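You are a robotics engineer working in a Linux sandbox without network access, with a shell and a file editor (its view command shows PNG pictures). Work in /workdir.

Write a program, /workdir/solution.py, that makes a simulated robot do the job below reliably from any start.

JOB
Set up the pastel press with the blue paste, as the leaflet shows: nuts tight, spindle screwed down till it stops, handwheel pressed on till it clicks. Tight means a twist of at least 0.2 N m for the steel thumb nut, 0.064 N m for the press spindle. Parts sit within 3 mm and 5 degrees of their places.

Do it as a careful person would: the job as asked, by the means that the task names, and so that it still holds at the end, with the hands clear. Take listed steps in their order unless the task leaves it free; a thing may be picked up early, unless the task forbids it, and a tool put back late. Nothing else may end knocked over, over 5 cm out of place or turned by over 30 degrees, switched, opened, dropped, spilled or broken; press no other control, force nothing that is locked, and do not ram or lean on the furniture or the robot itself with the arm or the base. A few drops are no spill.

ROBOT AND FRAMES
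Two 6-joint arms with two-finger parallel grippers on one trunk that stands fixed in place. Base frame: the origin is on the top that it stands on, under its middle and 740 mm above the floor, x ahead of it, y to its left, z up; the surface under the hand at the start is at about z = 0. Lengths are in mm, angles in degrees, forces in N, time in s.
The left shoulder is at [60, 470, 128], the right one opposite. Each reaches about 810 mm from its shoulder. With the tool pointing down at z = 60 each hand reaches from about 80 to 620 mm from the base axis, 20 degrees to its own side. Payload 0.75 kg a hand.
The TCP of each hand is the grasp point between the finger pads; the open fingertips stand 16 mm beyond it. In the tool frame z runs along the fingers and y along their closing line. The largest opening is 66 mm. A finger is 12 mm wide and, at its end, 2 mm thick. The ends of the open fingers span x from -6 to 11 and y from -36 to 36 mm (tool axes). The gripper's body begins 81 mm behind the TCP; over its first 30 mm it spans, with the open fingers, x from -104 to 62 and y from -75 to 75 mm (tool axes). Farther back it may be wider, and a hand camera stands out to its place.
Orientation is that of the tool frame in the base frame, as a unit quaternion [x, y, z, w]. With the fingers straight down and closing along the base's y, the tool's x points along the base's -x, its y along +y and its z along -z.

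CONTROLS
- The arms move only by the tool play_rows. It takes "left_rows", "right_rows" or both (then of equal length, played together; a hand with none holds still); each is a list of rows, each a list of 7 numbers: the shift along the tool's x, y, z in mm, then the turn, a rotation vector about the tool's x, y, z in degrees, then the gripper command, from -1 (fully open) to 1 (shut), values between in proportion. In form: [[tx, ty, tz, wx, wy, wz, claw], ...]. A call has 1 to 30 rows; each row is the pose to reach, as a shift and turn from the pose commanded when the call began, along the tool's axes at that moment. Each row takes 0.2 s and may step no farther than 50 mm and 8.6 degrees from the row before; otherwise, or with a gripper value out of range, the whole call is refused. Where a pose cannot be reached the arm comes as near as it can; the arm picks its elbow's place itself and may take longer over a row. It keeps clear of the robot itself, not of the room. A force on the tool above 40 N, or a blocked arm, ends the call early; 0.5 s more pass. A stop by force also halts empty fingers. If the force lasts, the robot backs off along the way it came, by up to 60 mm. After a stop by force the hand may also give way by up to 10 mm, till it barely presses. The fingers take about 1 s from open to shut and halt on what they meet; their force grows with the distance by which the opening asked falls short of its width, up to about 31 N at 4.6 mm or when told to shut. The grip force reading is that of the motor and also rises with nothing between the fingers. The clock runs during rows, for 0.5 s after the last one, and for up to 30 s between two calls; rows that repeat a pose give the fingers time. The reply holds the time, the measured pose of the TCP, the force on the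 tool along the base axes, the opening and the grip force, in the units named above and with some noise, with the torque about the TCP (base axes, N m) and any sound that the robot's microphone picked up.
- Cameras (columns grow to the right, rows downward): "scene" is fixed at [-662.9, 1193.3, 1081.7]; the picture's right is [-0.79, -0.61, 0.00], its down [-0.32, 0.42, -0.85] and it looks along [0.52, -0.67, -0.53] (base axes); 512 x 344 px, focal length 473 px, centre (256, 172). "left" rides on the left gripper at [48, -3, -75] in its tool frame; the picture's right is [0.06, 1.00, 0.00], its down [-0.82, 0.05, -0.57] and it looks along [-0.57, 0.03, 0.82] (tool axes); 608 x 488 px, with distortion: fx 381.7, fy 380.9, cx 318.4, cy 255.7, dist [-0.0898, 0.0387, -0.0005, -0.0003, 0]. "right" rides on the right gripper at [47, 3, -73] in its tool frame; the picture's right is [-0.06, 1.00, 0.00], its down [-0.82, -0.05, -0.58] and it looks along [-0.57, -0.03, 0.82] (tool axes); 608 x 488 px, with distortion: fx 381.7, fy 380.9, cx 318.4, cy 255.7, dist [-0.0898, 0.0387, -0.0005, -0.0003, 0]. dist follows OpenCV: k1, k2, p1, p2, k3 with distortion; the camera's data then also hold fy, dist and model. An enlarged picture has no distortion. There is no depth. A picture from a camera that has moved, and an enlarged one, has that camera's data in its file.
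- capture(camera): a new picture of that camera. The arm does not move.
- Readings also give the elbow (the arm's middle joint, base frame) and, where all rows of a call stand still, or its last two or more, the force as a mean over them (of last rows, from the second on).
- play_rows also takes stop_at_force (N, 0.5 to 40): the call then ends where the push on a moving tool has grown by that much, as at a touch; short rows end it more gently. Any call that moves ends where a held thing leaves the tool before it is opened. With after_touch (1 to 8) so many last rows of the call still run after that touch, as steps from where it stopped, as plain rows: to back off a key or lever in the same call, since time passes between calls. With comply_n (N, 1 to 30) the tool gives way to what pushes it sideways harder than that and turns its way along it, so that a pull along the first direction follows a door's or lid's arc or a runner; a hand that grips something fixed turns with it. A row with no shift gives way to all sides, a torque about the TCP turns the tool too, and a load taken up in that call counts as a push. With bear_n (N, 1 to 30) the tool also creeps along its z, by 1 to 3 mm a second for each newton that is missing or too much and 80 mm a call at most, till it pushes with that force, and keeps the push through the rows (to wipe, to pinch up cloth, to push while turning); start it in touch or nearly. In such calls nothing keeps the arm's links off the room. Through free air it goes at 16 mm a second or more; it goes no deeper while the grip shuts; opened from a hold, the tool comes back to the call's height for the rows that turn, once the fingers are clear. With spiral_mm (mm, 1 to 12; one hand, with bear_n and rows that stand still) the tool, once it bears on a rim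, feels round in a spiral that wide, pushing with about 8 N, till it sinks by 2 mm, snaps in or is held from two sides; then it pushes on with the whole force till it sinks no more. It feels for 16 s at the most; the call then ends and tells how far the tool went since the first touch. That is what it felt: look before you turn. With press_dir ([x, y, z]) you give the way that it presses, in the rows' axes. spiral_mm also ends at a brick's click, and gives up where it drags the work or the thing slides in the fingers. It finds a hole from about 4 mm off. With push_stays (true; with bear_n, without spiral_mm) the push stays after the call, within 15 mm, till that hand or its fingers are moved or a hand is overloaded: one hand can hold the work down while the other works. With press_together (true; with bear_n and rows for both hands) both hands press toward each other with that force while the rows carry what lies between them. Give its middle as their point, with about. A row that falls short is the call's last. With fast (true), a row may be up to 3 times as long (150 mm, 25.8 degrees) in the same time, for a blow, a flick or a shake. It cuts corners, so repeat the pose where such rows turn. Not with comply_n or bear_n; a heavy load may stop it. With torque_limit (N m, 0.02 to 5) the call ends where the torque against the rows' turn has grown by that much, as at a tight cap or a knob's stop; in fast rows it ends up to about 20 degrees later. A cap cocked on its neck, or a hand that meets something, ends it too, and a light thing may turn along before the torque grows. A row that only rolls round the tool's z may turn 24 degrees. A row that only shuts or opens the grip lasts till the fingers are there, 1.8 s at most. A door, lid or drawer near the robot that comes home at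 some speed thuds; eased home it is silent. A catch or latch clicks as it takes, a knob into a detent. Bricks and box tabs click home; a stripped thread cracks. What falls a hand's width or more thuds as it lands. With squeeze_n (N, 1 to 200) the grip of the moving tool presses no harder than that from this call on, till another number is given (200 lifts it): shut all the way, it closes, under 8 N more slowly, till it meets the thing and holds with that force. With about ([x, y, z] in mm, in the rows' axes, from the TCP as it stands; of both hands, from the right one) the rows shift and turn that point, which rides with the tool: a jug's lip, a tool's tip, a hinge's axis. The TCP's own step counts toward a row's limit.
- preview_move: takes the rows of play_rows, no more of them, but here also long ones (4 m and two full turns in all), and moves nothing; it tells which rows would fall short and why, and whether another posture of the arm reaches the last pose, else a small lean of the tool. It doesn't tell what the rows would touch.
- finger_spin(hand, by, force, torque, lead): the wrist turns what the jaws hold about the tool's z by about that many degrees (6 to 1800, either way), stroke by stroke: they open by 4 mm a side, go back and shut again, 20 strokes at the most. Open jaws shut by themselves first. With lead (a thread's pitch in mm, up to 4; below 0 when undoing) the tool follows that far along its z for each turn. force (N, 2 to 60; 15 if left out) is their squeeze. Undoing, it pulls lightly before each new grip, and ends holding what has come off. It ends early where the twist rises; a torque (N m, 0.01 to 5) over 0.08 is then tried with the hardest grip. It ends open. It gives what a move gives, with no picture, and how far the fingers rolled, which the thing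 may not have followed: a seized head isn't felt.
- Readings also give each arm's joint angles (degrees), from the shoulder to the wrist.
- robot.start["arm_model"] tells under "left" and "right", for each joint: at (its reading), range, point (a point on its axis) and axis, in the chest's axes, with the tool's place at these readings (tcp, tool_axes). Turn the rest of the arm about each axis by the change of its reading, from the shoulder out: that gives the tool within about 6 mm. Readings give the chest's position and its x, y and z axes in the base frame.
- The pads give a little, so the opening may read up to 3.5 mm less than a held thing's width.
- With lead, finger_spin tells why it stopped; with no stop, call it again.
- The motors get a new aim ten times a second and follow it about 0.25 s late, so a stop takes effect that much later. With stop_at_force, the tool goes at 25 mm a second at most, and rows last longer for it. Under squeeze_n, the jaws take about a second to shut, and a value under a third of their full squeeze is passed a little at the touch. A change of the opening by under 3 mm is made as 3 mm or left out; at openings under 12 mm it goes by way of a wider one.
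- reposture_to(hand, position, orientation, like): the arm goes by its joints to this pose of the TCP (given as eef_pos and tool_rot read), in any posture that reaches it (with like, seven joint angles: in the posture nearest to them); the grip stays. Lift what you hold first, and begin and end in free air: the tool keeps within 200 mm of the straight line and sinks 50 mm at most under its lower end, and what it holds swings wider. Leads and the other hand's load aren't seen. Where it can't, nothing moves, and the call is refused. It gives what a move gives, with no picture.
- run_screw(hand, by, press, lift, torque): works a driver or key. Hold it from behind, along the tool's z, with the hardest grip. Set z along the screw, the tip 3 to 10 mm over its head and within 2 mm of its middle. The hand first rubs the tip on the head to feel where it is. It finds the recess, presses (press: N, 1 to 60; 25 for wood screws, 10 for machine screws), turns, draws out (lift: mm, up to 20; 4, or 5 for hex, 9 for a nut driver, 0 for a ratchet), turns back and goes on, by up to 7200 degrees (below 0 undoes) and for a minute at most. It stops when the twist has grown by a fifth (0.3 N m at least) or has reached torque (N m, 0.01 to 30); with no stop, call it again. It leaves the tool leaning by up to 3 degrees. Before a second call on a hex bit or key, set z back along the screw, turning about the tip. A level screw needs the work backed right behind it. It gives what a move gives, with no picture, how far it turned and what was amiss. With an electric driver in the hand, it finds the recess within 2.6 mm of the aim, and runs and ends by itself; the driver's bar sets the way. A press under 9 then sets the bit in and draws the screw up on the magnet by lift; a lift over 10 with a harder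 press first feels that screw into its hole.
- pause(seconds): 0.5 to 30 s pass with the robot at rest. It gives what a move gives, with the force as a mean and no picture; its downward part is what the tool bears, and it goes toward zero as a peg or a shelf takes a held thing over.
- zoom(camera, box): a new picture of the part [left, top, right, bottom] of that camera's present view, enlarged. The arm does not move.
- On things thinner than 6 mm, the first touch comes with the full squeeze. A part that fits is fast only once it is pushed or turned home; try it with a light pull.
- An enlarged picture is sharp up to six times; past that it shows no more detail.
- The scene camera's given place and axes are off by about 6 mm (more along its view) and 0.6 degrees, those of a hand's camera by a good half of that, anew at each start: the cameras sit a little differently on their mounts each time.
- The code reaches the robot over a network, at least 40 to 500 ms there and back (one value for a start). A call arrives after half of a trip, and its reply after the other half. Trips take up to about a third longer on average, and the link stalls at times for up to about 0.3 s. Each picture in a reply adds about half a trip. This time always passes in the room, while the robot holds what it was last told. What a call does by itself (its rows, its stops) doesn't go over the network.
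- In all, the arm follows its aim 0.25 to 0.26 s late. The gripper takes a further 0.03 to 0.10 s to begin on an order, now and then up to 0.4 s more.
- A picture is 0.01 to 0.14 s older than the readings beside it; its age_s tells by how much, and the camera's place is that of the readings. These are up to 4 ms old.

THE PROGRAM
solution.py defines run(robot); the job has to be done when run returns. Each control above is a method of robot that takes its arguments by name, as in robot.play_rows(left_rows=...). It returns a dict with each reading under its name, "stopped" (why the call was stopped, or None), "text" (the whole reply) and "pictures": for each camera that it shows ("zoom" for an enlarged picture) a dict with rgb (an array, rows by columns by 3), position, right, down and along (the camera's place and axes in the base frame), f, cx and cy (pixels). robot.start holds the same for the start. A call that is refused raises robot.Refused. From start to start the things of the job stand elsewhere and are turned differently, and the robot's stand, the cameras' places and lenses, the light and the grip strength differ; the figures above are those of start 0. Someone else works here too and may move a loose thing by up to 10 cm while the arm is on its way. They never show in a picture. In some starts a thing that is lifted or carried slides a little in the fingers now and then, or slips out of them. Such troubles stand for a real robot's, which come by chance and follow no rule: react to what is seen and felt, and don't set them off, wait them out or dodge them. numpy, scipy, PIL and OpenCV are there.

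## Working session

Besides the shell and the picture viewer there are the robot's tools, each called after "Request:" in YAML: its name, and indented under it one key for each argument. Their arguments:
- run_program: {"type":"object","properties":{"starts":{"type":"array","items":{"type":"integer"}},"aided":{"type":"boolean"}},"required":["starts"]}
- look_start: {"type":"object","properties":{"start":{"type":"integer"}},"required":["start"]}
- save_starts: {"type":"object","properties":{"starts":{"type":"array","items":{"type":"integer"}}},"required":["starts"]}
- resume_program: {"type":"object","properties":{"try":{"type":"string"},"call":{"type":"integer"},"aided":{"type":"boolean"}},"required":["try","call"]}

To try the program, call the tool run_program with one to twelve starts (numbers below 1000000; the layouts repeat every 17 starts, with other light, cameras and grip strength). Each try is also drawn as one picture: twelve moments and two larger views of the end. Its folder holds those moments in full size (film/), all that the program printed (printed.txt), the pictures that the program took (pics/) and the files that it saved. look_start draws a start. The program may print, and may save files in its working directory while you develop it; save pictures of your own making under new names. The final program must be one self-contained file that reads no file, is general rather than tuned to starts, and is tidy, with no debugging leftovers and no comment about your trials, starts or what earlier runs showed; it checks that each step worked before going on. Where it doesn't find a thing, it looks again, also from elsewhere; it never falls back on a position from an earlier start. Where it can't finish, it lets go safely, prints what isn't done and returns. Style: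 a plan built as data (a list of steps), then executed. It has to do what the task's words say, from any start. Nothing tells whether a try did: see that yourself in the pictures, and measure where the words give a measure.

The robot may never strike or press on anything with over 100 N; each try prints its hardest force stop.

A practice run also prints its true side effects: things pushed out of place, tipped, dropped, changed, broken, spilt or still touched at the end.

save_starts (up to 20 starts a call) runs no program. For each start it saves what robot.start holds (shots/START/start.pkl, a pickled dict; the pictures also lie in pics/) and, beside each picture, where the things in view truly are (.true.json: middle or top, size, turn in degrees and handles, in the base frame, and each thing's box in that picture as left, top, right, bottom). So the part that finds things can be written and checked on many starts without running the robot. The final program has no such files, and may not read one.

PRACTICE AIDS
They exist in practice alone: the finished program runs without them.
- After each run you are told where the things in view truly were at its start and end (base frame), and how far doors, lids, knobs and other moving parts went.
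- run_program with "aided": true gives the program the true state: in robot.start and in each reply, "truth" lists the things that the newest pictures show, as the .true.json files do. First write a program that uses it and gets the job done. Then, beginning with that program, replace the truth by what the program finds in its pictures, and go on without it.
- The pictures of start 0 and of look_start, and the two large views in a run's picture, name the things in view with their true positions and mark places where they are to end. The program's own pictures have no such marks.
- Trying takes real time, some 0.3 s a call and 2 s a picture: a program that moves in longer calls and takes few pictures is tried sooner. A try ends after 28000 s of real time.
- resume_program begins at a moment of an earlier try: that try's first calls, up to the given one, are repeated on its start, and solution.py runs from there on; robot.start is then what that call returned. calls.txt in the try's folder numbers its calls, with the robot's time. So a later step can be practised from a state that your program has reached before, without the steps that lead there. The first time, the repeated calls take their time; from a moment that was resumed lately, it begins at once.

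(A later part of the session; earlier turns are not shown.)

```bash
cd /workdir && ls -la . src dev tools runs && wc -l src/* && cat src/00_head.py src/10_shapes.py
```

```text
.:
total 44
drwxr-xr-x 10 agent agent 4096 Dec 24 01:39 .
drwxr-xr-x 22 root  root  4096 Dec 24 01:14 ..
drwxr-xr-x  3 agent agent 4096 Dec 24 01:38 dev
drwxr-xr-x  2 agent agent 4096 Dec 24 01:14 pics
drwxr-xr-x 10 agent agent 4096 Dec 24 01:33 runs
drwxr-xr-x 19 agent agent 4096 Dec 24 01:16 shots
-rw-r--r--  1 agent agent  886 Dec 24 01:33 solution.py
drwxr-xr-x  2 agent agent 4096 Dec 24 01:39 src
drwxr-xr-x  3 agent agent 4096 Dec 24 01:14 start0
drwxr-xr-x  2 agent agent 4096 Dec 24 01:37 tmp
drwxr-xr-x  2 agent agent 4096 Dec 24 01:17 tools

dev:
total 52
drwxr-xr-x  3 agent agent 4096 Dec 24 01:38 .
drwxr-xr-x 10 agent agent 4096 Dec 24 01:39 ..
drwxr-xr-x  2 agent agent 4096 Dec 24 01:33 __pycache__
-rw-r--r--  1 agent agent 2026 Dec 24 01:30 fiterr.py
-rw-r--r--  1 agent agent 2387 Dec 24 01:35 fiterr2.py
-rw-r--r--  1 agent agent 2317 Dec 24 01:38 fitfinger.py
-rw-r--r--  1 agent agent 5195 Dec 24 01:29 fitpress.py
-rw-r--r--  1 agent agent  777 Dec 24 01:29 kin0.py
-rw-r--r--  1 agent agent 3895 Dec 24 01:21 lib0.py
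-rw-r--r--  1 agent agent  587 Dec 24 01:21 logs.py
-rw-r--r--  1 agent agent 1199 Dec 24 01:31 scenepress.py
-rw-r--r--  1 agent agent 3438 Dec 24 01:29 vis0.py

runs:
total 40
drwxr-xr-x 10 agent agent 4096 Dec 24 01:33 .
drwxr-xr-x 10 agent agent 4096 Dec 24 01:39 ..
drwxr-xr-x  4 agent agent 4096 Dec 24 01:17 002_start0
drwxr-xr-x  4 agent agent 4096 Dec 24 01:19 003_start0
drwxr-xr-x  4 agent agent 4096 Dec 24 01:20 004_start0
drwxr-xr-x  4 agent agent 4096 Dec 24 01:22 005_start0
drwxr-xr-x  4 agent agent 4096 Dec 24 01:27 006_start0
drwxr-xr-x  4 agent agent 4096 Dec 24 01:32 007_start0
drwxr-xr-x  4 agent agent 4096 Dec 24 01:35 008_start0
drwxr-xr-x  4 agent agent 4096 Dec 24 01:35 008_start18

src:
total 44
drwxr-xr-x  2 agent agent 4096 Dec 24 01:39 .
drwxr-xr-x 10 agent agent 4096 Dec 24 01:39 ..
-rw-r--r--  1 agent agent 1925 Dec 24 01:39 00_head.py
-rw-r--r--  1 agent agent 7392 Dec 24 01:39 10_shapes.py
-rw-r--r--  1 agent agent 5835 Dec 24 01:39 20_kin.py
-rw-r--r--  1 agent agent 9063 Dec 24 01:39 30_view.py
-rw-r--r--  1 agent agent 3962 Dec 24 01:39 40_calib.py

tools:
total 12
drwxr-xr-x  2 agent agent 4096 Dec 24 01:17 .
drwxr-xr-x 10 agent agent 4096 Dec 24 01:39 ..
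-rw-r--r--  1 agent agent  718 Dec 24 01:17 mont.py
   85 src/00_head.py
  167 src/10_shapes.py
  129 src/20_kin.py
  168 src/30_view.py
   77 src/40_calib.py
  626 total
"""Set up the pastel press with the blue paste, in the leaflet's order.

The arms' readings are off by degrees, so both arms are first calibrated on the press itself.
Every part is then found by colour, measured by fitting its outline, and put in place by the
steps listed in PLAN. Lengths are in mm, angles in degrees, poses are 4 x 4 matrices.
"""
from collections import namedtuple
from dataclasses import dataclass, field

import cv2
import numpy as np
from scipy.spatial.transform import Rotation


class Trouble(Exception):
    """Something did not go as intended; the step may be tried again."""


# ---------------------------------------------------------------- geometry

UP = np.array([0.0, 0.0, 1.0])
norm = np.linalg.norm


def vec(*values):
    return np.array(values, float)


def pose(R=None, p=(0, 0, 0)):
    T = np.eye(4)
    T[:3, 3] = p
    if R is not None:
        T[:3, :3] = R
    return T


def shift(x, y, z):
    return pose(None, (x, y, z))


def turn(x, y, z):
    return pose(cv2.Rodrigues(np.radians(vec(x, y, z)))[0])


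def twist(x):
    return shift(*x[:3]) @ turn(*x[3:])


def untwist(T):
    return np.r_[T[:3, 3], Rotation.from_matrix(T[:3, :3]).as_rotvec(degrees=True)]


def inv(T):
    return pose(T[:3, :3].T, -T[:3, :3].T @ T[:3, 3])


def apply(T, points):
    return np.asarray(points, float) @ T[:3, :3].T + T[:3, 3]


def flat(x, y, yaw, z=0.0):
    return shift(x, y, z) @ turn(0, 0, yaw)


def raised(T, height):
    return shift(0, 0, height) @ T


def heading(direction):
    return np.degrees(np.arctan2(direction[1], direction[0]))


def tilt(T):
    return np.degrees(np.arccos(np.clip(T[2, 2], -1, 1)))


def wrap(angle, period=360.0):
    return (angle + period / 2) % period - period / 2


def between(start, end, share):
    """The pose that lies the given share of the straight way from start to end."""
    return start @ twist(untwist(inv(start) @ end) * share)


# ---------------------------------------------------------------- shapes

def edge_line(a, b, step):
    a, b = np.asarray(a, float), np.asarray(b, float)
    n = max(2, int(norm(b - a) / step))
    return a + ((np.arange(n) + 0.5) / n)[:, None] * (b - a), np.tile((b - a) / norm(b - a), (n, 1))


def edge_circle(x, y, r, z, step):
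    a = np.linspace(0, 2 * np.pi, max(12, int(2 * np.pi * r / step)), endpoint=False)
    return np.c_[x + r * np.cos(a), y + r * np.sin(a), z + 0 * a], np.c_[-np.sin(a), np.cos(a), 0 * a]


def crosses(planes, points, rays):
    """Which of the stretches points .. points + rays pass through the convex body n . p < d."""
    rate = rays @ planes[:, :3].T
    at = (planes[:, 3] - points @ planes[:, :3].T) / np.where(abs(rate) < 1e-9, 1e-9, rate)
    return np.where(rate <= -1e-9, at, 0).max(1, initial=0) < np.where(rate > -1e-9, at, 1).min(1, initial=1)


@dataclass(frozen=True)
class Drum:
    """An upright cylinder. Its drawn edges: t(op rim), b(ottom rim), s(ides)."""
    r: float
    z0: float
    z1: float
    drawn: str = 'tbs'
    x: float = 0.0
    y: float = 0.0

    def edges(self, eye, step):
        lines = [edge_circle(self.x, self.y, self.r, z, step)
                 for letter, z in (('t', self.z1), ('b', self.z0)) if letter in self.drawn]
        away = eye[:2] - (self.x, self.y)
        if 's' in self.drawn and norm(away) > self.r * 1.05:
            for sign in (1, -1):
                a = np.arctan2(away[1], away[0]) + sign * np.arccos(self.r / norm(away))
                x, y = self.x + self.r * np.cos(a), self.y + self.r * np.sin(a)
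                lean = norm(away) / norm(eye - (self.x, self.y, self.z1))
                lines.append(edge_line((x, y, self.z0), (x, y, self.z1), step / lean))
        return lines

    def hides(self, points, rays):
        if self.z1 - self.z0 < 0.7:
            return np.zeros(len(points), bool)
        off = points[:, :2] - (self.x, self.y)
        a, b = (rays[:, :2] ** 2).sum(1) + 1e-9, (off * rays[:, :2]).sum(1)
        root = np.sqrt(np.maximum(b * b - a * ((off ** 2).sum(1) - (self.r - 0.3) ** 2), 0))
        ends = (vec(self.z0 + 0.3, self.z1 - 0.3) - points[:, 2:]) / (rays[:, 2:] + 1e-9)
        enter, leave = np.maximum((-b - root) / a, ends.min(1)), np.minimum((-b + root) / a, ends.max(1))
        return np.maximum(enter, 0) < np.minimum(leave, 1)

    def bounds(self):
        """Middle, half sizes and the radius by which the outline is rounded."""
        return vec(self.x, self.y, (self.z0 + self.z1) / 2), vec(0, 0, (self.z1 - self.z0) / 2), self.r

    def hull(self):
        levels = np.linspace(self.z0, self.z1, 2 + int((self.z1 - self.z0) / 18))
        return np.vstack([edge_circle(self.x, self.y, self.r, z, 14)[0] for z in levels])


@dataclass(frozen=True)
class Block:
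    """A box. Its drawn edges: t(op), b(ottom), s(ides), or the o(utline) of a box with rounded edges."""
    x0: float
    x1: float
    y0: float
    y1: float
    z0: float
    z1: float
    drawn: str = 'tbs'

    def corners(self):
        return np.array([(self.x0, self.y0), (self.x1, self.y0), (self.x1, self.y1), (self.x0, self.y1)], float)

    def edges(self, eye, step):
        lines = []
        for a, b in zip(self.corners(), np.roll(self.corners(), -1, 0)):
            along = (b - a) / norm(b - a)
            if 's' in self.drawn:
                lines.append(edge_line((*a, self.z0), (*a, self.z1), step))
            levels = [vec(0, 0, z) for letter, z in (('t', self.z1), ('b', self.z0)) if letter in self.drawn]
            if 'o' in self.drawn:
                out, r = vec(along[1], -along[0]), 1.5
                before = (eye[:2] - a) @ out
                grazing = vec(eye[2], -before) / np.hypot(eye[2], before)
                levels.append(vec(*out * r * (grazing[0] - 1), (r if before > -r else self.z1 - r) + r * grazing[1]))
            lines += [edge_line(vec(*a + 3 * along, 0) + level, vec(*b - 3 * along, 0) + level, step)
                      for level in levels]
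        return lines

    def hides(self, points, rays):
        reach = vec(self.x1, self.y1, self.z1, -self.x0, -self.y0, -self.z0) - 0.3
        return crosses(np.c_[np.r_[np.eye(3), -np.eye(3)], reach], points, rays)

    def bounds(self):
        low, high = vec(self.x0, self.y0, self.z0), vec(self.x1, self.y1, self.z1)
        return (low + high) / 2, (high - low) / 2, 0.0

    def hull(self):
        rim = np.vstack([np.linspace(a, b, 1 + int(norm(b - a) / 10), endpoint=False)
                         for a, b in zip(self.corners(), np.roll(self.corners(), -1, 0))])
        return np.vstack([np.c_[rim, np.full(len(rim), z)] for z in (self.z0, self.z1)])


@dataclass(frozen=True)
class Finger:
    """One finger in the tool frame, at the given opening."""
    opening: float
    sign: int

    def edges(self, eye, step):
        ends = (((7.6, -0.12, 16.3), (-0.2, -0.12, 16.3)), ((9.0, 2.92, 14.3), (13.1, 11.44, -5.7)),
                ((-1.96, 0.08, 14.3), (-15.68, 3.92, -23.7)))
        return [edge_line(*(np.add(pair, (0, self.opening / 2, 0)) * (1, self.sign, 1)), 1.0) for pair in ends]

    def hides(self, points, rays):
        planes = np.array([(0, 0, 1, 17.2), (1, 0, 0.25, 13.5), (-1, 0, 0.361, 8.1), (0, -1, -0.1, -0.8),
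                           (0, 1, 0.43, 10.0), (0, 0, -1, 60)])
        mirror = (1, self.sign, 1)
        return crosses(planes, points * mirror - (0, self.opening / 2, 0), rays * mirror)


def ring(r, z, x=0.0, y=0.0):
    return Drum(r, z, z, 't', x, y)


POST_Y, PLATE_Z, BRIDGE_Z, SHOULDER_Z, STUD_Z = 58.1, 8.0, 50.0, 156.0, 184.0

SHAPES = {
    'press': [Block(-90, 50.1, -95.1, 95.1, 0, 7.8, 'o'), Block(-38, 38, -73, 73, 0, 41, ''),
              Block(-40, 40, -75, 75, 40, 49.5, 't'), ring(11.4, 49.5),
              *[Drum(7.9, 49.5, SHOULDER_Z, 'ts', 0, y) for y in (-POST_Y, POST_Y)],
              *[Drum(3.8, SHOULDER_Z, STUD_Z - 3, 's', 0, y) for y in (-POST_Y, POST_Y)],
              *[Drum(3, STUD_Z - 3, STUD_Z, '', 0, y) for y in (-POST_Y, POST_Y)],
              *[ring(4.15, 8.1, x, y) for x in (-78.1, 38.5) for y in (-84.2, 84.2)]],
    'tray': [Block(-55, 55, -25.5, 25.5, 0, 16, 't')],
    'die': [Drum(10, 0, 10, 's'), Drum(25, 10, 18), Drum(19.7, 18, 30), Drum(17.7, 30, 32, 't'), ring(10.6, 32)],
    'barrel': [Drum(25, 0, 70), ring(21, 70)],
    'slug': [Drum(16, 0, 3, ''), Drum(19, 3, 43), Drum(16, 43, 46, 't')],
    'piston': [Drum(17.5, 0, 2, ''), Drum(19.5, 2, 17.5), Drum(10, 17.5, 31.5, 'ts')],
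    'yoke': [Block(-75, 75, -17, 17, 0, 16), Drum(13.5, 16, 22), ring(6.4, 22), ring(5, 16, -58), ring(5, 16, 58)],
    'nut': [Drum(13.2, 0, 15), ring(4.4, 15)],
    'spindle': [Drum(4.5, 0, 8, 's'), Drum(5.6, 8, 46, 's'), Drum(13.6, 46, 60), Drum(5, 60, 71.5, 's'),
                Drum(3.5, 71.5, 73, 't')],
    'handwheel': [Drum(28.6, 0, 18)],
    'holder': [Block(-25, 25, -25, 25, 0, 30), ring(7, 30)],
    'tub': [Drum(39, 0, 70, 's'), Drum(41, 70, 79, 'tb')],
}


@dataclass(eq=False)
class Thing:
    """Something in the room. state: 'fixed', 'loose' (on the table), 'held' or 'fitted' (on the press)."""
    kind: str
    pose: np.ndarray
    state: str = 'loose'
    solids: list = field(default_factory=list)

    def __post_init__(self):
        self.solids = self.solids or SHAPES[self.kind]

    @property
    def at(self):
        return self.pose[:3, 3]
```

```bash
cd /workdir && cat src/20_kin.py src/30_view.py
```

```text
# ---------------------------------------------------------------- arm model

SHOULDERS = {'left': vec(60, 470, 127.7), 'right': vec(60, -470, 127.7)}
LINKS = np.array([(0, 0, 0), (0, 0, 0), (59.55, 0, 300.1), (0, 0, 200), (0, 0, 100), (0, 0, 199.5)])
JOINT_AXES = (2, 1, 1, 2, 1, 2)
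LOWEST, HIGHEST = vec(-170, -95, 27, -120, 14, -171), vec(170, 67, 168, 120, 124.5, 171)
LINK_MASSES = ((1, (20, 0, 200), 0.8), (2, (0, 0, 105), 0.3), (3, (0, 0, 50), 0.4), (5, (0, 0, -100), 0.9))


def link_frames(joints):
    """The six link frames (the last is the tool) about the shoulder, for each row of joint angles."""
    angles = np.radians(np.atleast_2d(joints))
    frames = np.tile(np.eye(4), (len(angles), 6, 1, 1))
    frames[:, :, :3, 3] = LINKS
    for i, axis in enumerate(JOINT_AXES):
        a, b = (axis + 1) % 3, (axis + 2) % 3
        frames[:, i, a, a] = frames[:, i, b, b] = np.cos(angles[:, i])
        frames[:, i, b, a], frames[:, i, a, b] = np.sin(angles[:, i]), -np.sin(angles[:, i])
        if i:
            frames[:, i] = frames[:, i - 1] @ frames[:, i]
    return frames


def solve_joints(tools):
    """Joint angles, elbow up, for tool poses about the shoulder; out of reach the arm is left straight."""
    wrist = tools[:, :3, 3] - LINKS[5, 2] * tools[:, :3, 2]
    upper, lower, knee = norm(LINKS[2]), 300.0, np.arctan2(LINKS[2, 0], LINKS[2, 2])
    bend = np.arccos(np.clip(((wrist ** 2).sum(1) - upper ** 2 - lower ** 2) / (2 * upper * lower), -1, 1))
    joints = np.zeros((len(tools), 6))
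    joints[:, 0] = np.arctan2(wrist[:, 1], wrist[:, 0])
    joints[:, 1] = (np.arctan2(norm(wrist[:, :2], axis=1), wrist[:, 2]) - knee
                    - np.arctan2(lower * np.sin(bend), upper + lower * np.cos(bend)))
    joints[:, 2] = bend + knee
    R = link_frames(np.degrees(joints))[:, 2, :3, :3].transpose(0, 2, 1) @ tools[:, :3, :3]
    joints[:, 3] = np.arctan2(R[:, 1, 2], R[:, 0, 2])
    joints[:, 4] = np.arccos(np.clip(R[:, 2, 2], -1, 1))
    joints[:, 5] = np.arctan2(R[:, 2, 1], -R[:, 2, 0])
    return np.degrees(joints)


def joint_room(joints):
    """Degrees left to the nearest joint limit; below zero where a posture cannot be taken."""
    return np.minimum(joints - LOWEST, HIGHEST - joints).min(-1)


def turning_effect(axes, origins, point):
    """Columns of shift and turn of a point for one degree about each of the axes."""
    return np.c_[np.radians(np.cross(axes, point - origins)), axes].T


def frame_effect(frame, point):
    """Columns of shift and turn of a point for a unit twist of the frame that carries it."""
    return np.c_[np.r_[frame[:3, :3], np.zeros((3, 3))], turning_effect(frame[:3, :3].T, frame[:3, 3], point)]


def joint_effect(frames, point):
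    return turning_effect(frames[range(6), :3, JOINT_AXES], frames[:, :3, 3], point)


def gravity_torques(joints):
    frames = link_frames(joints)
    torques = np.zeros((len(frames), 6))
    for link, centre, mass in LINK_MASSES:
        levers = (frames[:, link] @ vec(*centre, 1))[:, None, :3] - frames[:, :link + 1, :3, 3]
        axes = frames[:, range(link + 1), :3, JOINT_AXES[:link + 1]].transpose(1, 0, 2)
        torques[:, :link + 1] += (axes[..., 1] * levers[..., 0] - axes[..., 0] * levers[..., 1]) * mass * 9.81e-3
    return torques


class ArmModel:
    """Where tool and camera truly are for given motor angles.

    errors has a row each for joint zeros, sag per N m, joint scale, the arm's footing and the camera's mount.
    """
    SPREAD = np.array([(1.5, 1, 1, 4, 2, 5), (0, .05, .1, .3, .3, 0), (.002,) * 6, (3, 4, 3, .2, .2, 0),
                       (2.2, 2.2, 4.5, .25, .25, .25)]) + 1e-6
    MIDDLE = vec(0, 10, 70, 0, 100, 0)

    def __init__(self, side, mount):
        self.shoulder = shift(*SHOULDERS[side])
        self.read_mount = mount
        self.errors = np.zeros((5, 6))

    @property
    def footing(self):
        return self.shoulder @ twist(self.errors[3])

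    @property
    def mount(self):
        return self.read_mount @ twist(self.errors[4])

    def deflection(self, joints):
        return self.errors[0] + self.errors[1] * gravity_torques(joints) + self.errors[2] * (joints - self.MIDDLE)

    def frames(self, joints):
        return self.footing @ link_frames(joints + self.deflection(joints))

    def tool(self, joints):
        return self.frames(joints)[0, 5]

    def read_tool(self, joints):
        return self.shoulder @ link_frames(joints)[0, 5]

    def joints_for(self, tools):
        """Motor angles that truly bring the tool to a pose, or to each of many."""
        tools = np.asarray(tools)
        true = solve_joints(inv(self.footing) @ tools.reshape(-1, 4, 4))
        return (true - self.deflection(true - self.errors[0])).reshape(*tools.shape[:-2], 6)

    def sharpened(self, joints, read_tool, trust=1.0):
        """Rounded joint readings, improved with the tool pose that was read."""
        joints, rounded = joints.copy(), joints
        weights = vec(1, 1, 1, 9, 9, 9)
        for _ in range(2):
            frames = self.shoulder @ link_frames(joints)[0]
            J = joint_effect(frames, frames[5, :3, 3])
            miss = np.r_[(read_tool - frames[5])[:3, 3], untwist(read_tool @ inv(frames[5]))[3:]]
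            joints += np.linalg.solve(J.T * weights @ J + 9 * trust * np.eye(6),
                                      J.T @ (weights * miss) + 9 * trust * (rounded - joints))
        return joints

    def error_effect(self, joints, point, in_hand):
        """How a point that rides with the camera moves with each entry of errors."""
        frames = self.frames(joints)[0]
        J = joint_effect(frames, point)
        arm = np.c_[J, J * gravity_torques(joints), J * (joints - self.MIDDLE), frame_effect(self.footing, point)]
        return np.c_[arm * (not in_hand), frame_effect(frames[5] @ self.mount, point)]


# ---------------------------------------------------------------- pictures

Fit = namedtuple('Fit', 'pose weight slope score count')


def ramp(value, low, high):
    return np.clip((value - low) / (high - low), 0, 1)


def sample(image, pixels, border=cv2.BORDER_REPLICATE):
    pixels = pixels.astype(np.float32)
    return cv2.remap(image, pixels[..., 0], pixels[..., 1], cv2.INTER_LINEAR, borderMode=border)


class View:
    """A picture from a hand camera, with the posture in which it was taken."""

    def __init__(self, picture, model, joints, opening):
        self.rgb, self.model, self.joints = picture['rgb'], model, joints
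        self.focal = vec(picture['f'], picture.get('fy', picture['f']))
        self.centre = vec(picture['cx'], picture['cy']) - 0.5
        self.lens = np.array(picture.get('dist', np.zeros(5)), float)
        self.fingers = [Finger(opening, 1), Finger(opening, -1)]
        self.smooth = cv2.GaussianBlur(self.rgb.astype(np.float32), (0, 0), 0.7)
        self.lab = cv2.cvtColor(self.smooth / 255, cv2.COLOR_RGB2Lab)
        self.maps = {}

    @property
    def tool(self):
        return self.model.tool(self.joints)

    @property
    def camera(self):
        return self.tool @ self.model.mount

    def project(self, points):
        xy = points[..., :2] / np.maximum(points[..., 2:], 1.0)
        r2 = np.minimum((xy ** 2).sum(-1, keepdims=True), 2.0)
        x, y = np.clip(xy[..., :1], -2, 2), np.clip(xy[..., 1:], -2, 2)
        k1, k2, p1, p2 = self.lens[:4]
        skew = np.concatenate([2 * p1 * x * y + p2 * (r2 + 2 * x * x), p1 * (r2 + 2 * y * y) + 2 * p2 * x * y], -1)
        return (xy * (1 + k1 * r2 + k2 * r2 * r2) + skew) * self.focal + self.centre

    def rays(self, pixels):
        K = np.array([(self.focal[0], 0, self.centre[0]), (0, self.focal[1], self.centre[1]), (0, 0, 1)])
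        xy = cv2.undistortPoints(np.asarray(pixels, float).reshape(-1, 1, 2), K, self.lens).reshape(-1, 2)
        return np.c_[xy, np.ones(len(xy))]

    def sees(self, points, blockers):
        """Which points (camera frame) are in the picture and behind none of the (solids, pose) blockers."""
        pixels = self.project(points)
        seen = (points[:, 2] > 20) & (pixels > 4).all(1) & (pixels < np.subtract(self.rgb.shape[1::-1], 5)).all(1)
        for solids, place in blockers:
            back = inv(place)
            local = apply(back, points[seen])
            seen[seen] = ~np.any([solid.hides(local, back[:3, 3] - local) for solid in solids], 0)
        return seen

    def outline(self, solids, place, blockers):
        """The visible edge points of a body at place (camera frame), with their pixels and normals."""
        step = max(0.6, 3.0 * norm(place[:3, 3]) / self.focal[0])
        lines = [line for solid in solids for line in solid.edges(inv(place)[:3, 3], step)]
        points, tangents = (np.vstack(column) for column in zip(*lines))
        own = [(solids, place)] if solids is not self.fingers else []
        seen = self.sees(apply(place, points), own + blockers)
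        points, tangents = points[seen], tangents[seen]
        pixels = self.project(apply(place, points))
        normals = (self.project(apply(place, points + 0.1 * tangents)) - pixels)[:, ::-1] * (1, -1)
        return points, pixels, normals / (norm(normals, axis=1, keepdims=True) + 1e-12)

    def find_edges(self, pixels, normals, reach):
        """For each pixel, the distance along its normal to the likeliest edge, and how distinct that is."""
        steps = np.arange(-reach - 2, reach + 3)
        along = pixels[:, None] + steps[:, None] * normals[:, None]
        sideways = normals[:, None, ::-1] * (1.5, -1.5)
        profile = sum(sample(self.lab, along + k * sideways) for k in (-1, 0, 1)) / 3
        contrast = norm(profile[:, 2:] - profile[:, :-2], axis=-1)
        a, b, c = contrast[:, :-2], contrast[:, 1:-1], contrast[:, 2:]
        peaks = np.where((b >= a) & (b > c), b, 0)
        offsets = steps[2:-2] + np.clip(0.5 * (a - c) / np.minimum(a - 2 * b + c, -1e-6), -0.5, 0.5)
        best = range(len(peaks)), (np.minimum(peaks, 12) * np.exp(-(offsets / reach) ** 2)).argmax(1)
        return offsets[best], ramp(peaks[best], 1.2, 6.0)

    def best_shift(self, pixels, normals, reach):
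        """The shift in the picture, within reach, that lays an outline best on the edges."""
        steps = np.arange(-reach, reach + 0.1, 1.5)
        shifts = np.stack(np.meshgrid(steps, steps), -1).reshape(-1, 2)
        every = max(1, len(pixels) // 120)
        moved, across = pixels[::every] + shifts[:, None], 1.5 * normals[::every]
        contrast = norm(sample(self.lab, moved + across) - sample(self.lab, moved - across), axis=-1)
        return shifts[(np.minimum(contrast, 12).mean(1) * (1 - 0.1 * (shifts ** 2).sum(1) / reach ** 2)).argmax()]

    def edge_effect(self, place, points, normals):
        """How far each edge point moves along its normal (pixels) with a twist of its body."""
        seen = apply(place, points)
        pull = normals * self.focal / seen[:, 2:]
        pull = np.c_[pull, -(pull * seen[:, :2]).sum(1) / seen[:, 2]] @ place[:3, :3]
        return np.c_[pull, np.radians(np.cross(points, pull))]

    def align(self, solids, guess, doubt, blockers):
        """Fit a body's outline to the picture, from a guess (camera frame) with covariance doubt."""
        firmness = np.linalg.inv(doubt + 1e-6 * np.eye(6))
        place, fit = guess, Fit(guess, np.zeros((6, 6)), np.zeros(6), 0.0, 0)
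        points, pixels, normals = self.outline(solids, place, blockers)
        if len(points) < 12:
            return fit
        J = self.edge_effect(place, points, normals)
        spread = np.sqrt(np.percentile((J @ doubt * J).sum(1), 85))
        if spread > 1.5:
            move = normals @ self.best_shift(pixels, normals, min(3 * spread, 45))
            place = place @ twist(np.linalg.solve(J.T @ J * 4 / len(J) + firmness, J.T @ move * 4 / len(J)))
        for reach in [r for r in (12, 9, 6) if r < spread] + [4, 3, 2, 2]:
            points, pixels, normals = self.outline(solids, place, blockers)
            if len(points) < 12:
                break
            offsets, strength = self.find_edges(pixels, normals, reach)
            J, move = self.edge_effect(place, points, normals), np.zeros(6)
            drift = firmness @ untwist(inv(guess) @ place)
            for scale in (0.6, 0.4, 0.3, 0.3):
                weights = strength / (1 + ((offsets - J @ move) / (scale * reach)) ** 2) ** 2 / (0.35 * reach) ** 2
                weight = J.T * weights @ J
                move = np.linalg.solve(weight + firmness, J.T @ (weights * offsets) - drift)
            place, misses = place @ twist(move), offsets - J @ move
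            score = ((abs(misses) < 1.0) & (strength > 0.2)).mean()
            fit = Fit(place, weight, J.T @ (weights * misses), score, len(points))
        return fit

    def colour(self, name):
        """A map from 0 to 1 of where the picture has the named colour, judged against the table's own."""
        if not self.maps:
            self.maps = colour_maps(self.smooth, self.open_pixels())
        return self.maps[name]

    def open_pixels(self):
        """A map of where the picture shows the room and not the fingers."""
        height, width = self.rgb.shape[:2]
        grid = np.stack(np.meshgrid(np.arange(1.5, width, 4), np.arange(1.5, height, 4)), -1)
        far = apply(self.model.mount, self.rays(grid) * 300)
        hidden = np.any([finger.hides(far, self.model.mount[:3, 3] - far) for finger in self.fingers], 0)
        hidden = cv2.resize(hidden.reshape(grid.shape[:2]).astype(np.uint8), (width, height))
        return 1 - cv2.dilate(hidden, np.ones((7, 7), np.uint8)).astype(np.float32)


def colour_maps(rgb, room):
    logs = np.log(rgb + 4)
    tones = np.stack([logs[..., 0] - logs[..., 1], logs[..., 2] - logs[..., 1], logs[..., 1]], -1)
    some = tones[::4, ::4][room[::4, ::4] > 0]
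    table = vec(0.14, -0.29, 5.0)
    for width in (0.16, 0.1, 0.07):
        near = (norm(some[:, :2] - table[:2], axis=1) < width) & (some[:, 2] > 4.0)
        if near.sum() > 100:
            table = np.median(some[near], 0)
    red, blue, light = np.moveaxis(tones - table.astype(np.float32), -1, 0)
    neutral = ramp(blue - red, 0.14, 0.24) * ramp(blue, 0.6, 0.5) * ramp(red, -0.35, -0.25)
    maps = {
        'room': 1.0,
        'table': ramp(np.hypot(red, blue), 0.16, 0.1) * ramp(light, -0.9, -0.7),
        'green': ramp(red, -0.25, -0.38) * ramp(blue, 0.5, 0.4) * ramp(blue, 0.03, 0.1),
        'grey': neutral * ramp(light, -0.65, -0.45),
        'blue': ramp(blue, 0.55, 0.75),
        'red': ramp(red, 0.4, 0.6),
        'brass': ramp(blue, -0.35, -0.6) * ramp(red, 0.55, 0.4),
        'black': ramp(light, -0.6, -0.8) * ramp(blue - red, 0.03, 0.13) * ramp(blue, 0.6, 0.5) * ramp(red, -0.35, -0.25),
        'wood': ramp(red, 0.05, 0.1) * ramp(red, 0.45, 0.35) * ramp(blue, -0.45, -0.3),
    }
    return {name: (value * room).astype(np.float32) for name, value in maps.items()}
```

```bash
cd /workdir && cat src/40_calib.py dev/lib0.py dev/logs.py tools/mont.py
```

```text
# ---------------------------------------------------------------- calibration

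Sighting = namedtuple('Sighting', 'model joints thing pose weight slope')


class Calibration:
    """A joint estimate of both arms' errors and of where the things on the table stand.

    It is the least-squares fit to all sightings; one whose thing is None shows the arm's own fingers.
    """
    SCATTER = vec(0.2, 0.2, 0.25, 0.04, 0.04, 0.04)

    def __init__(self, models):
        self.models, self.things, self.sightings = list(models), [], []
        self.covariance = np.diag(np.tile(ArmModel.SPREAD.ravel() ** 2, 2))

    def predict(self, model, joints, thing):
        """Where the camera should see a thing, and how that changes with each unknown."""
        tool = model.tool(joints)
        place = tool if thing is None else thing.pose
        effect = np.zeros((6, 60 + 3 * len(self.things)))
        first = 30 * self.models.index(model)
        effect[:, first:first + 30] = -model.error_effect(joints, place[:3, 3], thing is None)
        carrier = self.things[0] if thing is not None and thing.state == 'fitted' else thing
        if carrier in self.things:
            first = 60 + 3 * self.things.index(carrier)
            effect[:, first:first + 3] = frame_effect(shift(*carrier.at), place[:3, 3])[:, (0, 1, 5)]
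        return inv(tool @ model.mount) @ place, np.kron(np.eye(2), place[:3, :3].T) @ effect

    def expect(self, view, thing):
        """Where a view should show a thing, with the covariance of that."""
        place, effect = self.predict(view.model, view.joints, thing)
        return place, effect @ self.covariance @ effect.T + np.diag(self.SCATTER ** 2) * 9

    def add(self, view, thing, fit):
        if thing is not None and thing not in self.things:
            self.things.append(thing)
        scatter = self.SCATTER * (1 if thing is None or thing.kind == 'press' else vec(2, 2, 6, 100, 100, 5))
        kept = np.eye(6) - fit.weight @ np.linalg.inv(fit.weight + np.diag(scatter ** -2.0))
        self.sightings.append(Sighting(view.model, view.joints, thing, fit.pose, kept @ fit.weight, kept @ fit.slope))
        self.solve()

    def forget(self, thing):
        """Keep what a thing has told about the arms, but no longer say where it is."""
        if thing in self.things:
            stand_in = Thing(thing.kind, thing.pose)
            self.things[self.things.index(thing)] = stand_in
            self.sightings = [s._replace(thing=stand_in) if s.thing is thing else s for s in self.sightings]

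    def solve(self):
        firmness = np.r_[np.tile(ArmModel.SPREAD.ravel() ** -2.0, 2), np.full(3 * len(self.things), 1e-3)]
        for index, thing in enumerate(self.things):
            if is_round(thing) and tilt(thing.pose) < 5:
                firmness[62 + 3 * index] = 1e6
        for iteration in range(8):
            normal = np.diag(firmness)
            pull = -firmness * np.r_[np.ravel([m.errors for m in self.models]), np.zeros(3 * len(self.things))]
            for s in self.sightings:
                place, effect = self.predict(s.model, s.joints, s.thing)
                miss = untwist(inv(s.pose) @ place)
                belief = 1 / (1 + miss @ s.weight @ miss / 40) if iteration > 1 or s is not self.sightings[-1] else 1
                normal += belief * effect.T @ s.weight @ effect
                pull += belief * effect.T @ (s.slope - s.weight @ miss)
            self.covariance = np.linalg.inv(normal)
            change = self.covariance @ pull
            for model, part in zip(self.models, change[:60].reshape(2, 5, 6)):
                model.errors += part
            for thing, (x, y, yaw) in zip(self.things, change[60:].reshape(-1, 3)):
                thing.pose = shift(*thing.at) @ flat(x, y, yaw) @ pose(thing.pose[:3, :3])
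            if iteration > 1 and abs(change).max() < 0.02:
                break


def is_round(thing):
    return isinstance(thing.solids[0], Drum)


import numpy as np, pickle, os, json
from scipy.spatial.transform import Rotation as Rot
def A(x): return np.array(x,float)
def down(yaw,pitch=0.0):
    """tool pointing down; camera looks toward azimuth yaw; pitch>0 tips the fingers toward yaw"""
    return (Rot.from_euler('z',yaw,degrees=True)*Rot.from_euler('y',-pitch,degrees=True)).as_matrix()@np.diag([-1.,1,-1])
class Rec:
    def __init__(s,robot):
        s.robot=robot; s.log=[]; s.last=robot.start; s.keep('start',{},robot.start)
    def keep(s,name,kw,r):
        d={k:v for k,v in r.items() if k!='pictures'}
        d['pictures']={c:{a:b for a,b in p.items() if a!='rgb'} for c,p in r.get('pictures',{}).items()}
        s.log.append((name,kw,d))
    def call(s,name,**kw):
        r=getattr(s.robot,name)(**kw); s.keep(name,kw,r)
        if 'left_eef_pos' in r: s.last=r
        return r
    def save(s): pickle.dump(s.log,open('log.pkl','wb'))
class Arm:
    def __init__(s,rec,side):
        s.rec=rec; s.side=side; s.claw=-1; s.sync()
    def g(s,k): return s.rec.last[s.side+'_'+k]
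    @property
    def p(s): return A(s.g('eef_pos'))
    @property
    def R(s): return Rot.from_quat(s.g('tool_rot')).as_matrix()
    def sync(s): s.cp=s.p; s.cR=s.R
    def rows(s,p,R,step=30,ang=8,hold=0):
        d=s.cR.T@(A(p)-s.cp); w=Rot.from_matrix(s.cR.T@R).as_rotvec(degrees=True)
        n=int(max(1,np.ceil(np.linalg.norm(d)/step),np.ceil(np.linalg.norm(w)/ang)))
        return n,d,w
    def go(s,p=None,R=None,step=30,ang=8,hold=0,**kw):
        p=s.cp if p is None else A(p); R=s.cR if R is None else R
        while True:
            n,d,w=s.rows(p,R,step,ang)
            m=min(n,30-hold)
            rows=[[*(d*k/n),*(w*k/n),s.claw] for k in range(1,m+1)]
            if m==n: rows+=[rows[-1]]*hold
            r=s.rec.call('play_rows',**{s.side+'_rows':[[float(x) for x in q] for q in rows]},**kw)
            s.cp=s.cp+s.cR@(d*m/n); s.cR=s.cR@Rot.from_rotvec(w*m/n,degrees=True).as_matrix()
            if r['stopped']:
                print('STOP',r['stopped']); s.sync(); return r
            if m==n: return r
    def grip(s,c,n=1,**kw):
        s.claw=c
        return s.rec.call('play_rows',**{s.side+'_rows':[[0,0,0,0,0,0,c]]*n},**kw)
    def show(s,tag=''):
        e=Rot.from_matrix(s.R@s.cR.T).as_rotvec(degrees=True)
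        print(tag,'t',s.rec.last['clock'],'cmd',s.cp.round(1),'err',(s.p-s.cp).round(1),'rot',e.round(2),'F',s.g('force'),'T',s.g('wrist_torque'),'q',s.g('joint angles'))
CAM={'left':A([48,-3,-75]),'right':A([47,3,-73])}
def view_pose(side,target,dist,yaw,elev,off=14):
    """tool pose whose camera sees target at `off` deg from the tool axis, looking toward yaw, elev below level"""
    R=down(yaw,90-elev-off)
    d=A([np.cos(np.radians(yaw))*np.cos(np.radians(elev)),np.sin(np.radians(yaw))*np.cos(np.radians(elev)),-np.sin(np.radians(elev))])
    return A(target)-dist*d-R@CAM[side],R
def proj(p,X):
    d=A(X)-p['position']; z=d@p['along']; x=d@p['right']/z; y=d@p['down']/z
    if 'dist' in p:
        r=x*x+y*y; k=1+p['dist'][0]*r+p['dist'][1]*r*r; x=x*k; y=y*k
    return A([p['f']*x+p['cx'],p.get('fy',p['f'])*y+p['cy']])
def zoom_on(rec,side,name,margin=1.3,near=None):
    r=rec.call('capture',camera=side)
    ts=[t for t in r['truth'] if name in t['name'] and 'box' in t]
    if near is not None: ts.sort(key=lambda t:np.linalg.norm(A(t['centre'])-near))
    if not ts: print('not seen',name); return
    b=A(ts[0]['box']); c=(b[:2]+b[2:])/2; h=max((b[3]-b[1]),(b[2]-b[0])*.8)*margin/2; h=max(h,40)
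    box=[max(0,c[0]-h*1.246),max(0,c[1]-h),min(608,c[0]+h*1.246),min(488,c[1]+h)]
    return rec.call('zoom',camera=side,box=[int(x) for x in box])
def zoom_at(rec,side,c,mag):
    W,H=(512,344) if side=='scene' else (608,488)
    w,h=W/mag/2,H/mag/2
    c=np.clip(c,[w,h],[W-w,H-h])
    return rec.call('zoom',camera=side,box=[int(round(x)) for x in (c[0]-w,c[1]-h,c[0]+w,c[1]+h)])
import pickle,glob,cv2,os
def load(d):
    """log with rgb attached to each picture"""
    log=pickle.load(open(d+'/log.pkl','rb'))
    files=sorted(glob.glob(d+'/pics/*.png'),key=lambda f:int(os.path.basename(f).split('_')[0]))
    later=[f for f in files if not os.path.basename(f).startswith('000_')]
    k=0
    for i,(n,kw,r) in enumerate(log):
        for c,p in r['pictures'].items():
            if i==0: f=f'{d}/pics/000_{c}.png'
            else: f=later[k]; k+=1
            p['file']=f
            if os.path.exists(f): p['rgb']=cv2.imread(f)[:,:,::-1].copy()
    return log
import sys, cv2, numpy as np
# usage: mont.py out cols scale files...
out,cols,sc=sys.argv[1],int(sys.argv[2]),float(sys.argv[3])
ims=[]
for f in sys.argv[4:]:
    rot=f.endswith(':r')
    if rot: f=f[:-2]
    im=cv2.imread(f)
    if rot: im=im[::-1,::-1].copy()
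    im=cv2.resize(im,None,fx=sc,fy=sc,interpolation=cv2.INTER_AREA if sc<1 else cv2.INTER_CUBIC)
    cv2.putText(im,'/'.join(f.split('/')[-3:]).replace('pics/',''),(3,12),0,0.4,(0,0,255),1)
    ims.append(im)
h=max(i.shape[0] for i in ims); w=max(i.shape[1] for i in ims)
rows=(len(ims)+cols-1)//cols
M=np.zeros((rows*h,cols*w,3),np.uint8)
for k,i in enumerate(ims):
    M[k//cols*h:k//cols*h+i.shape[0],k%cols*w:k%cols*w+i.shape[1]]=i
cv2.imwrite(out,M)
```

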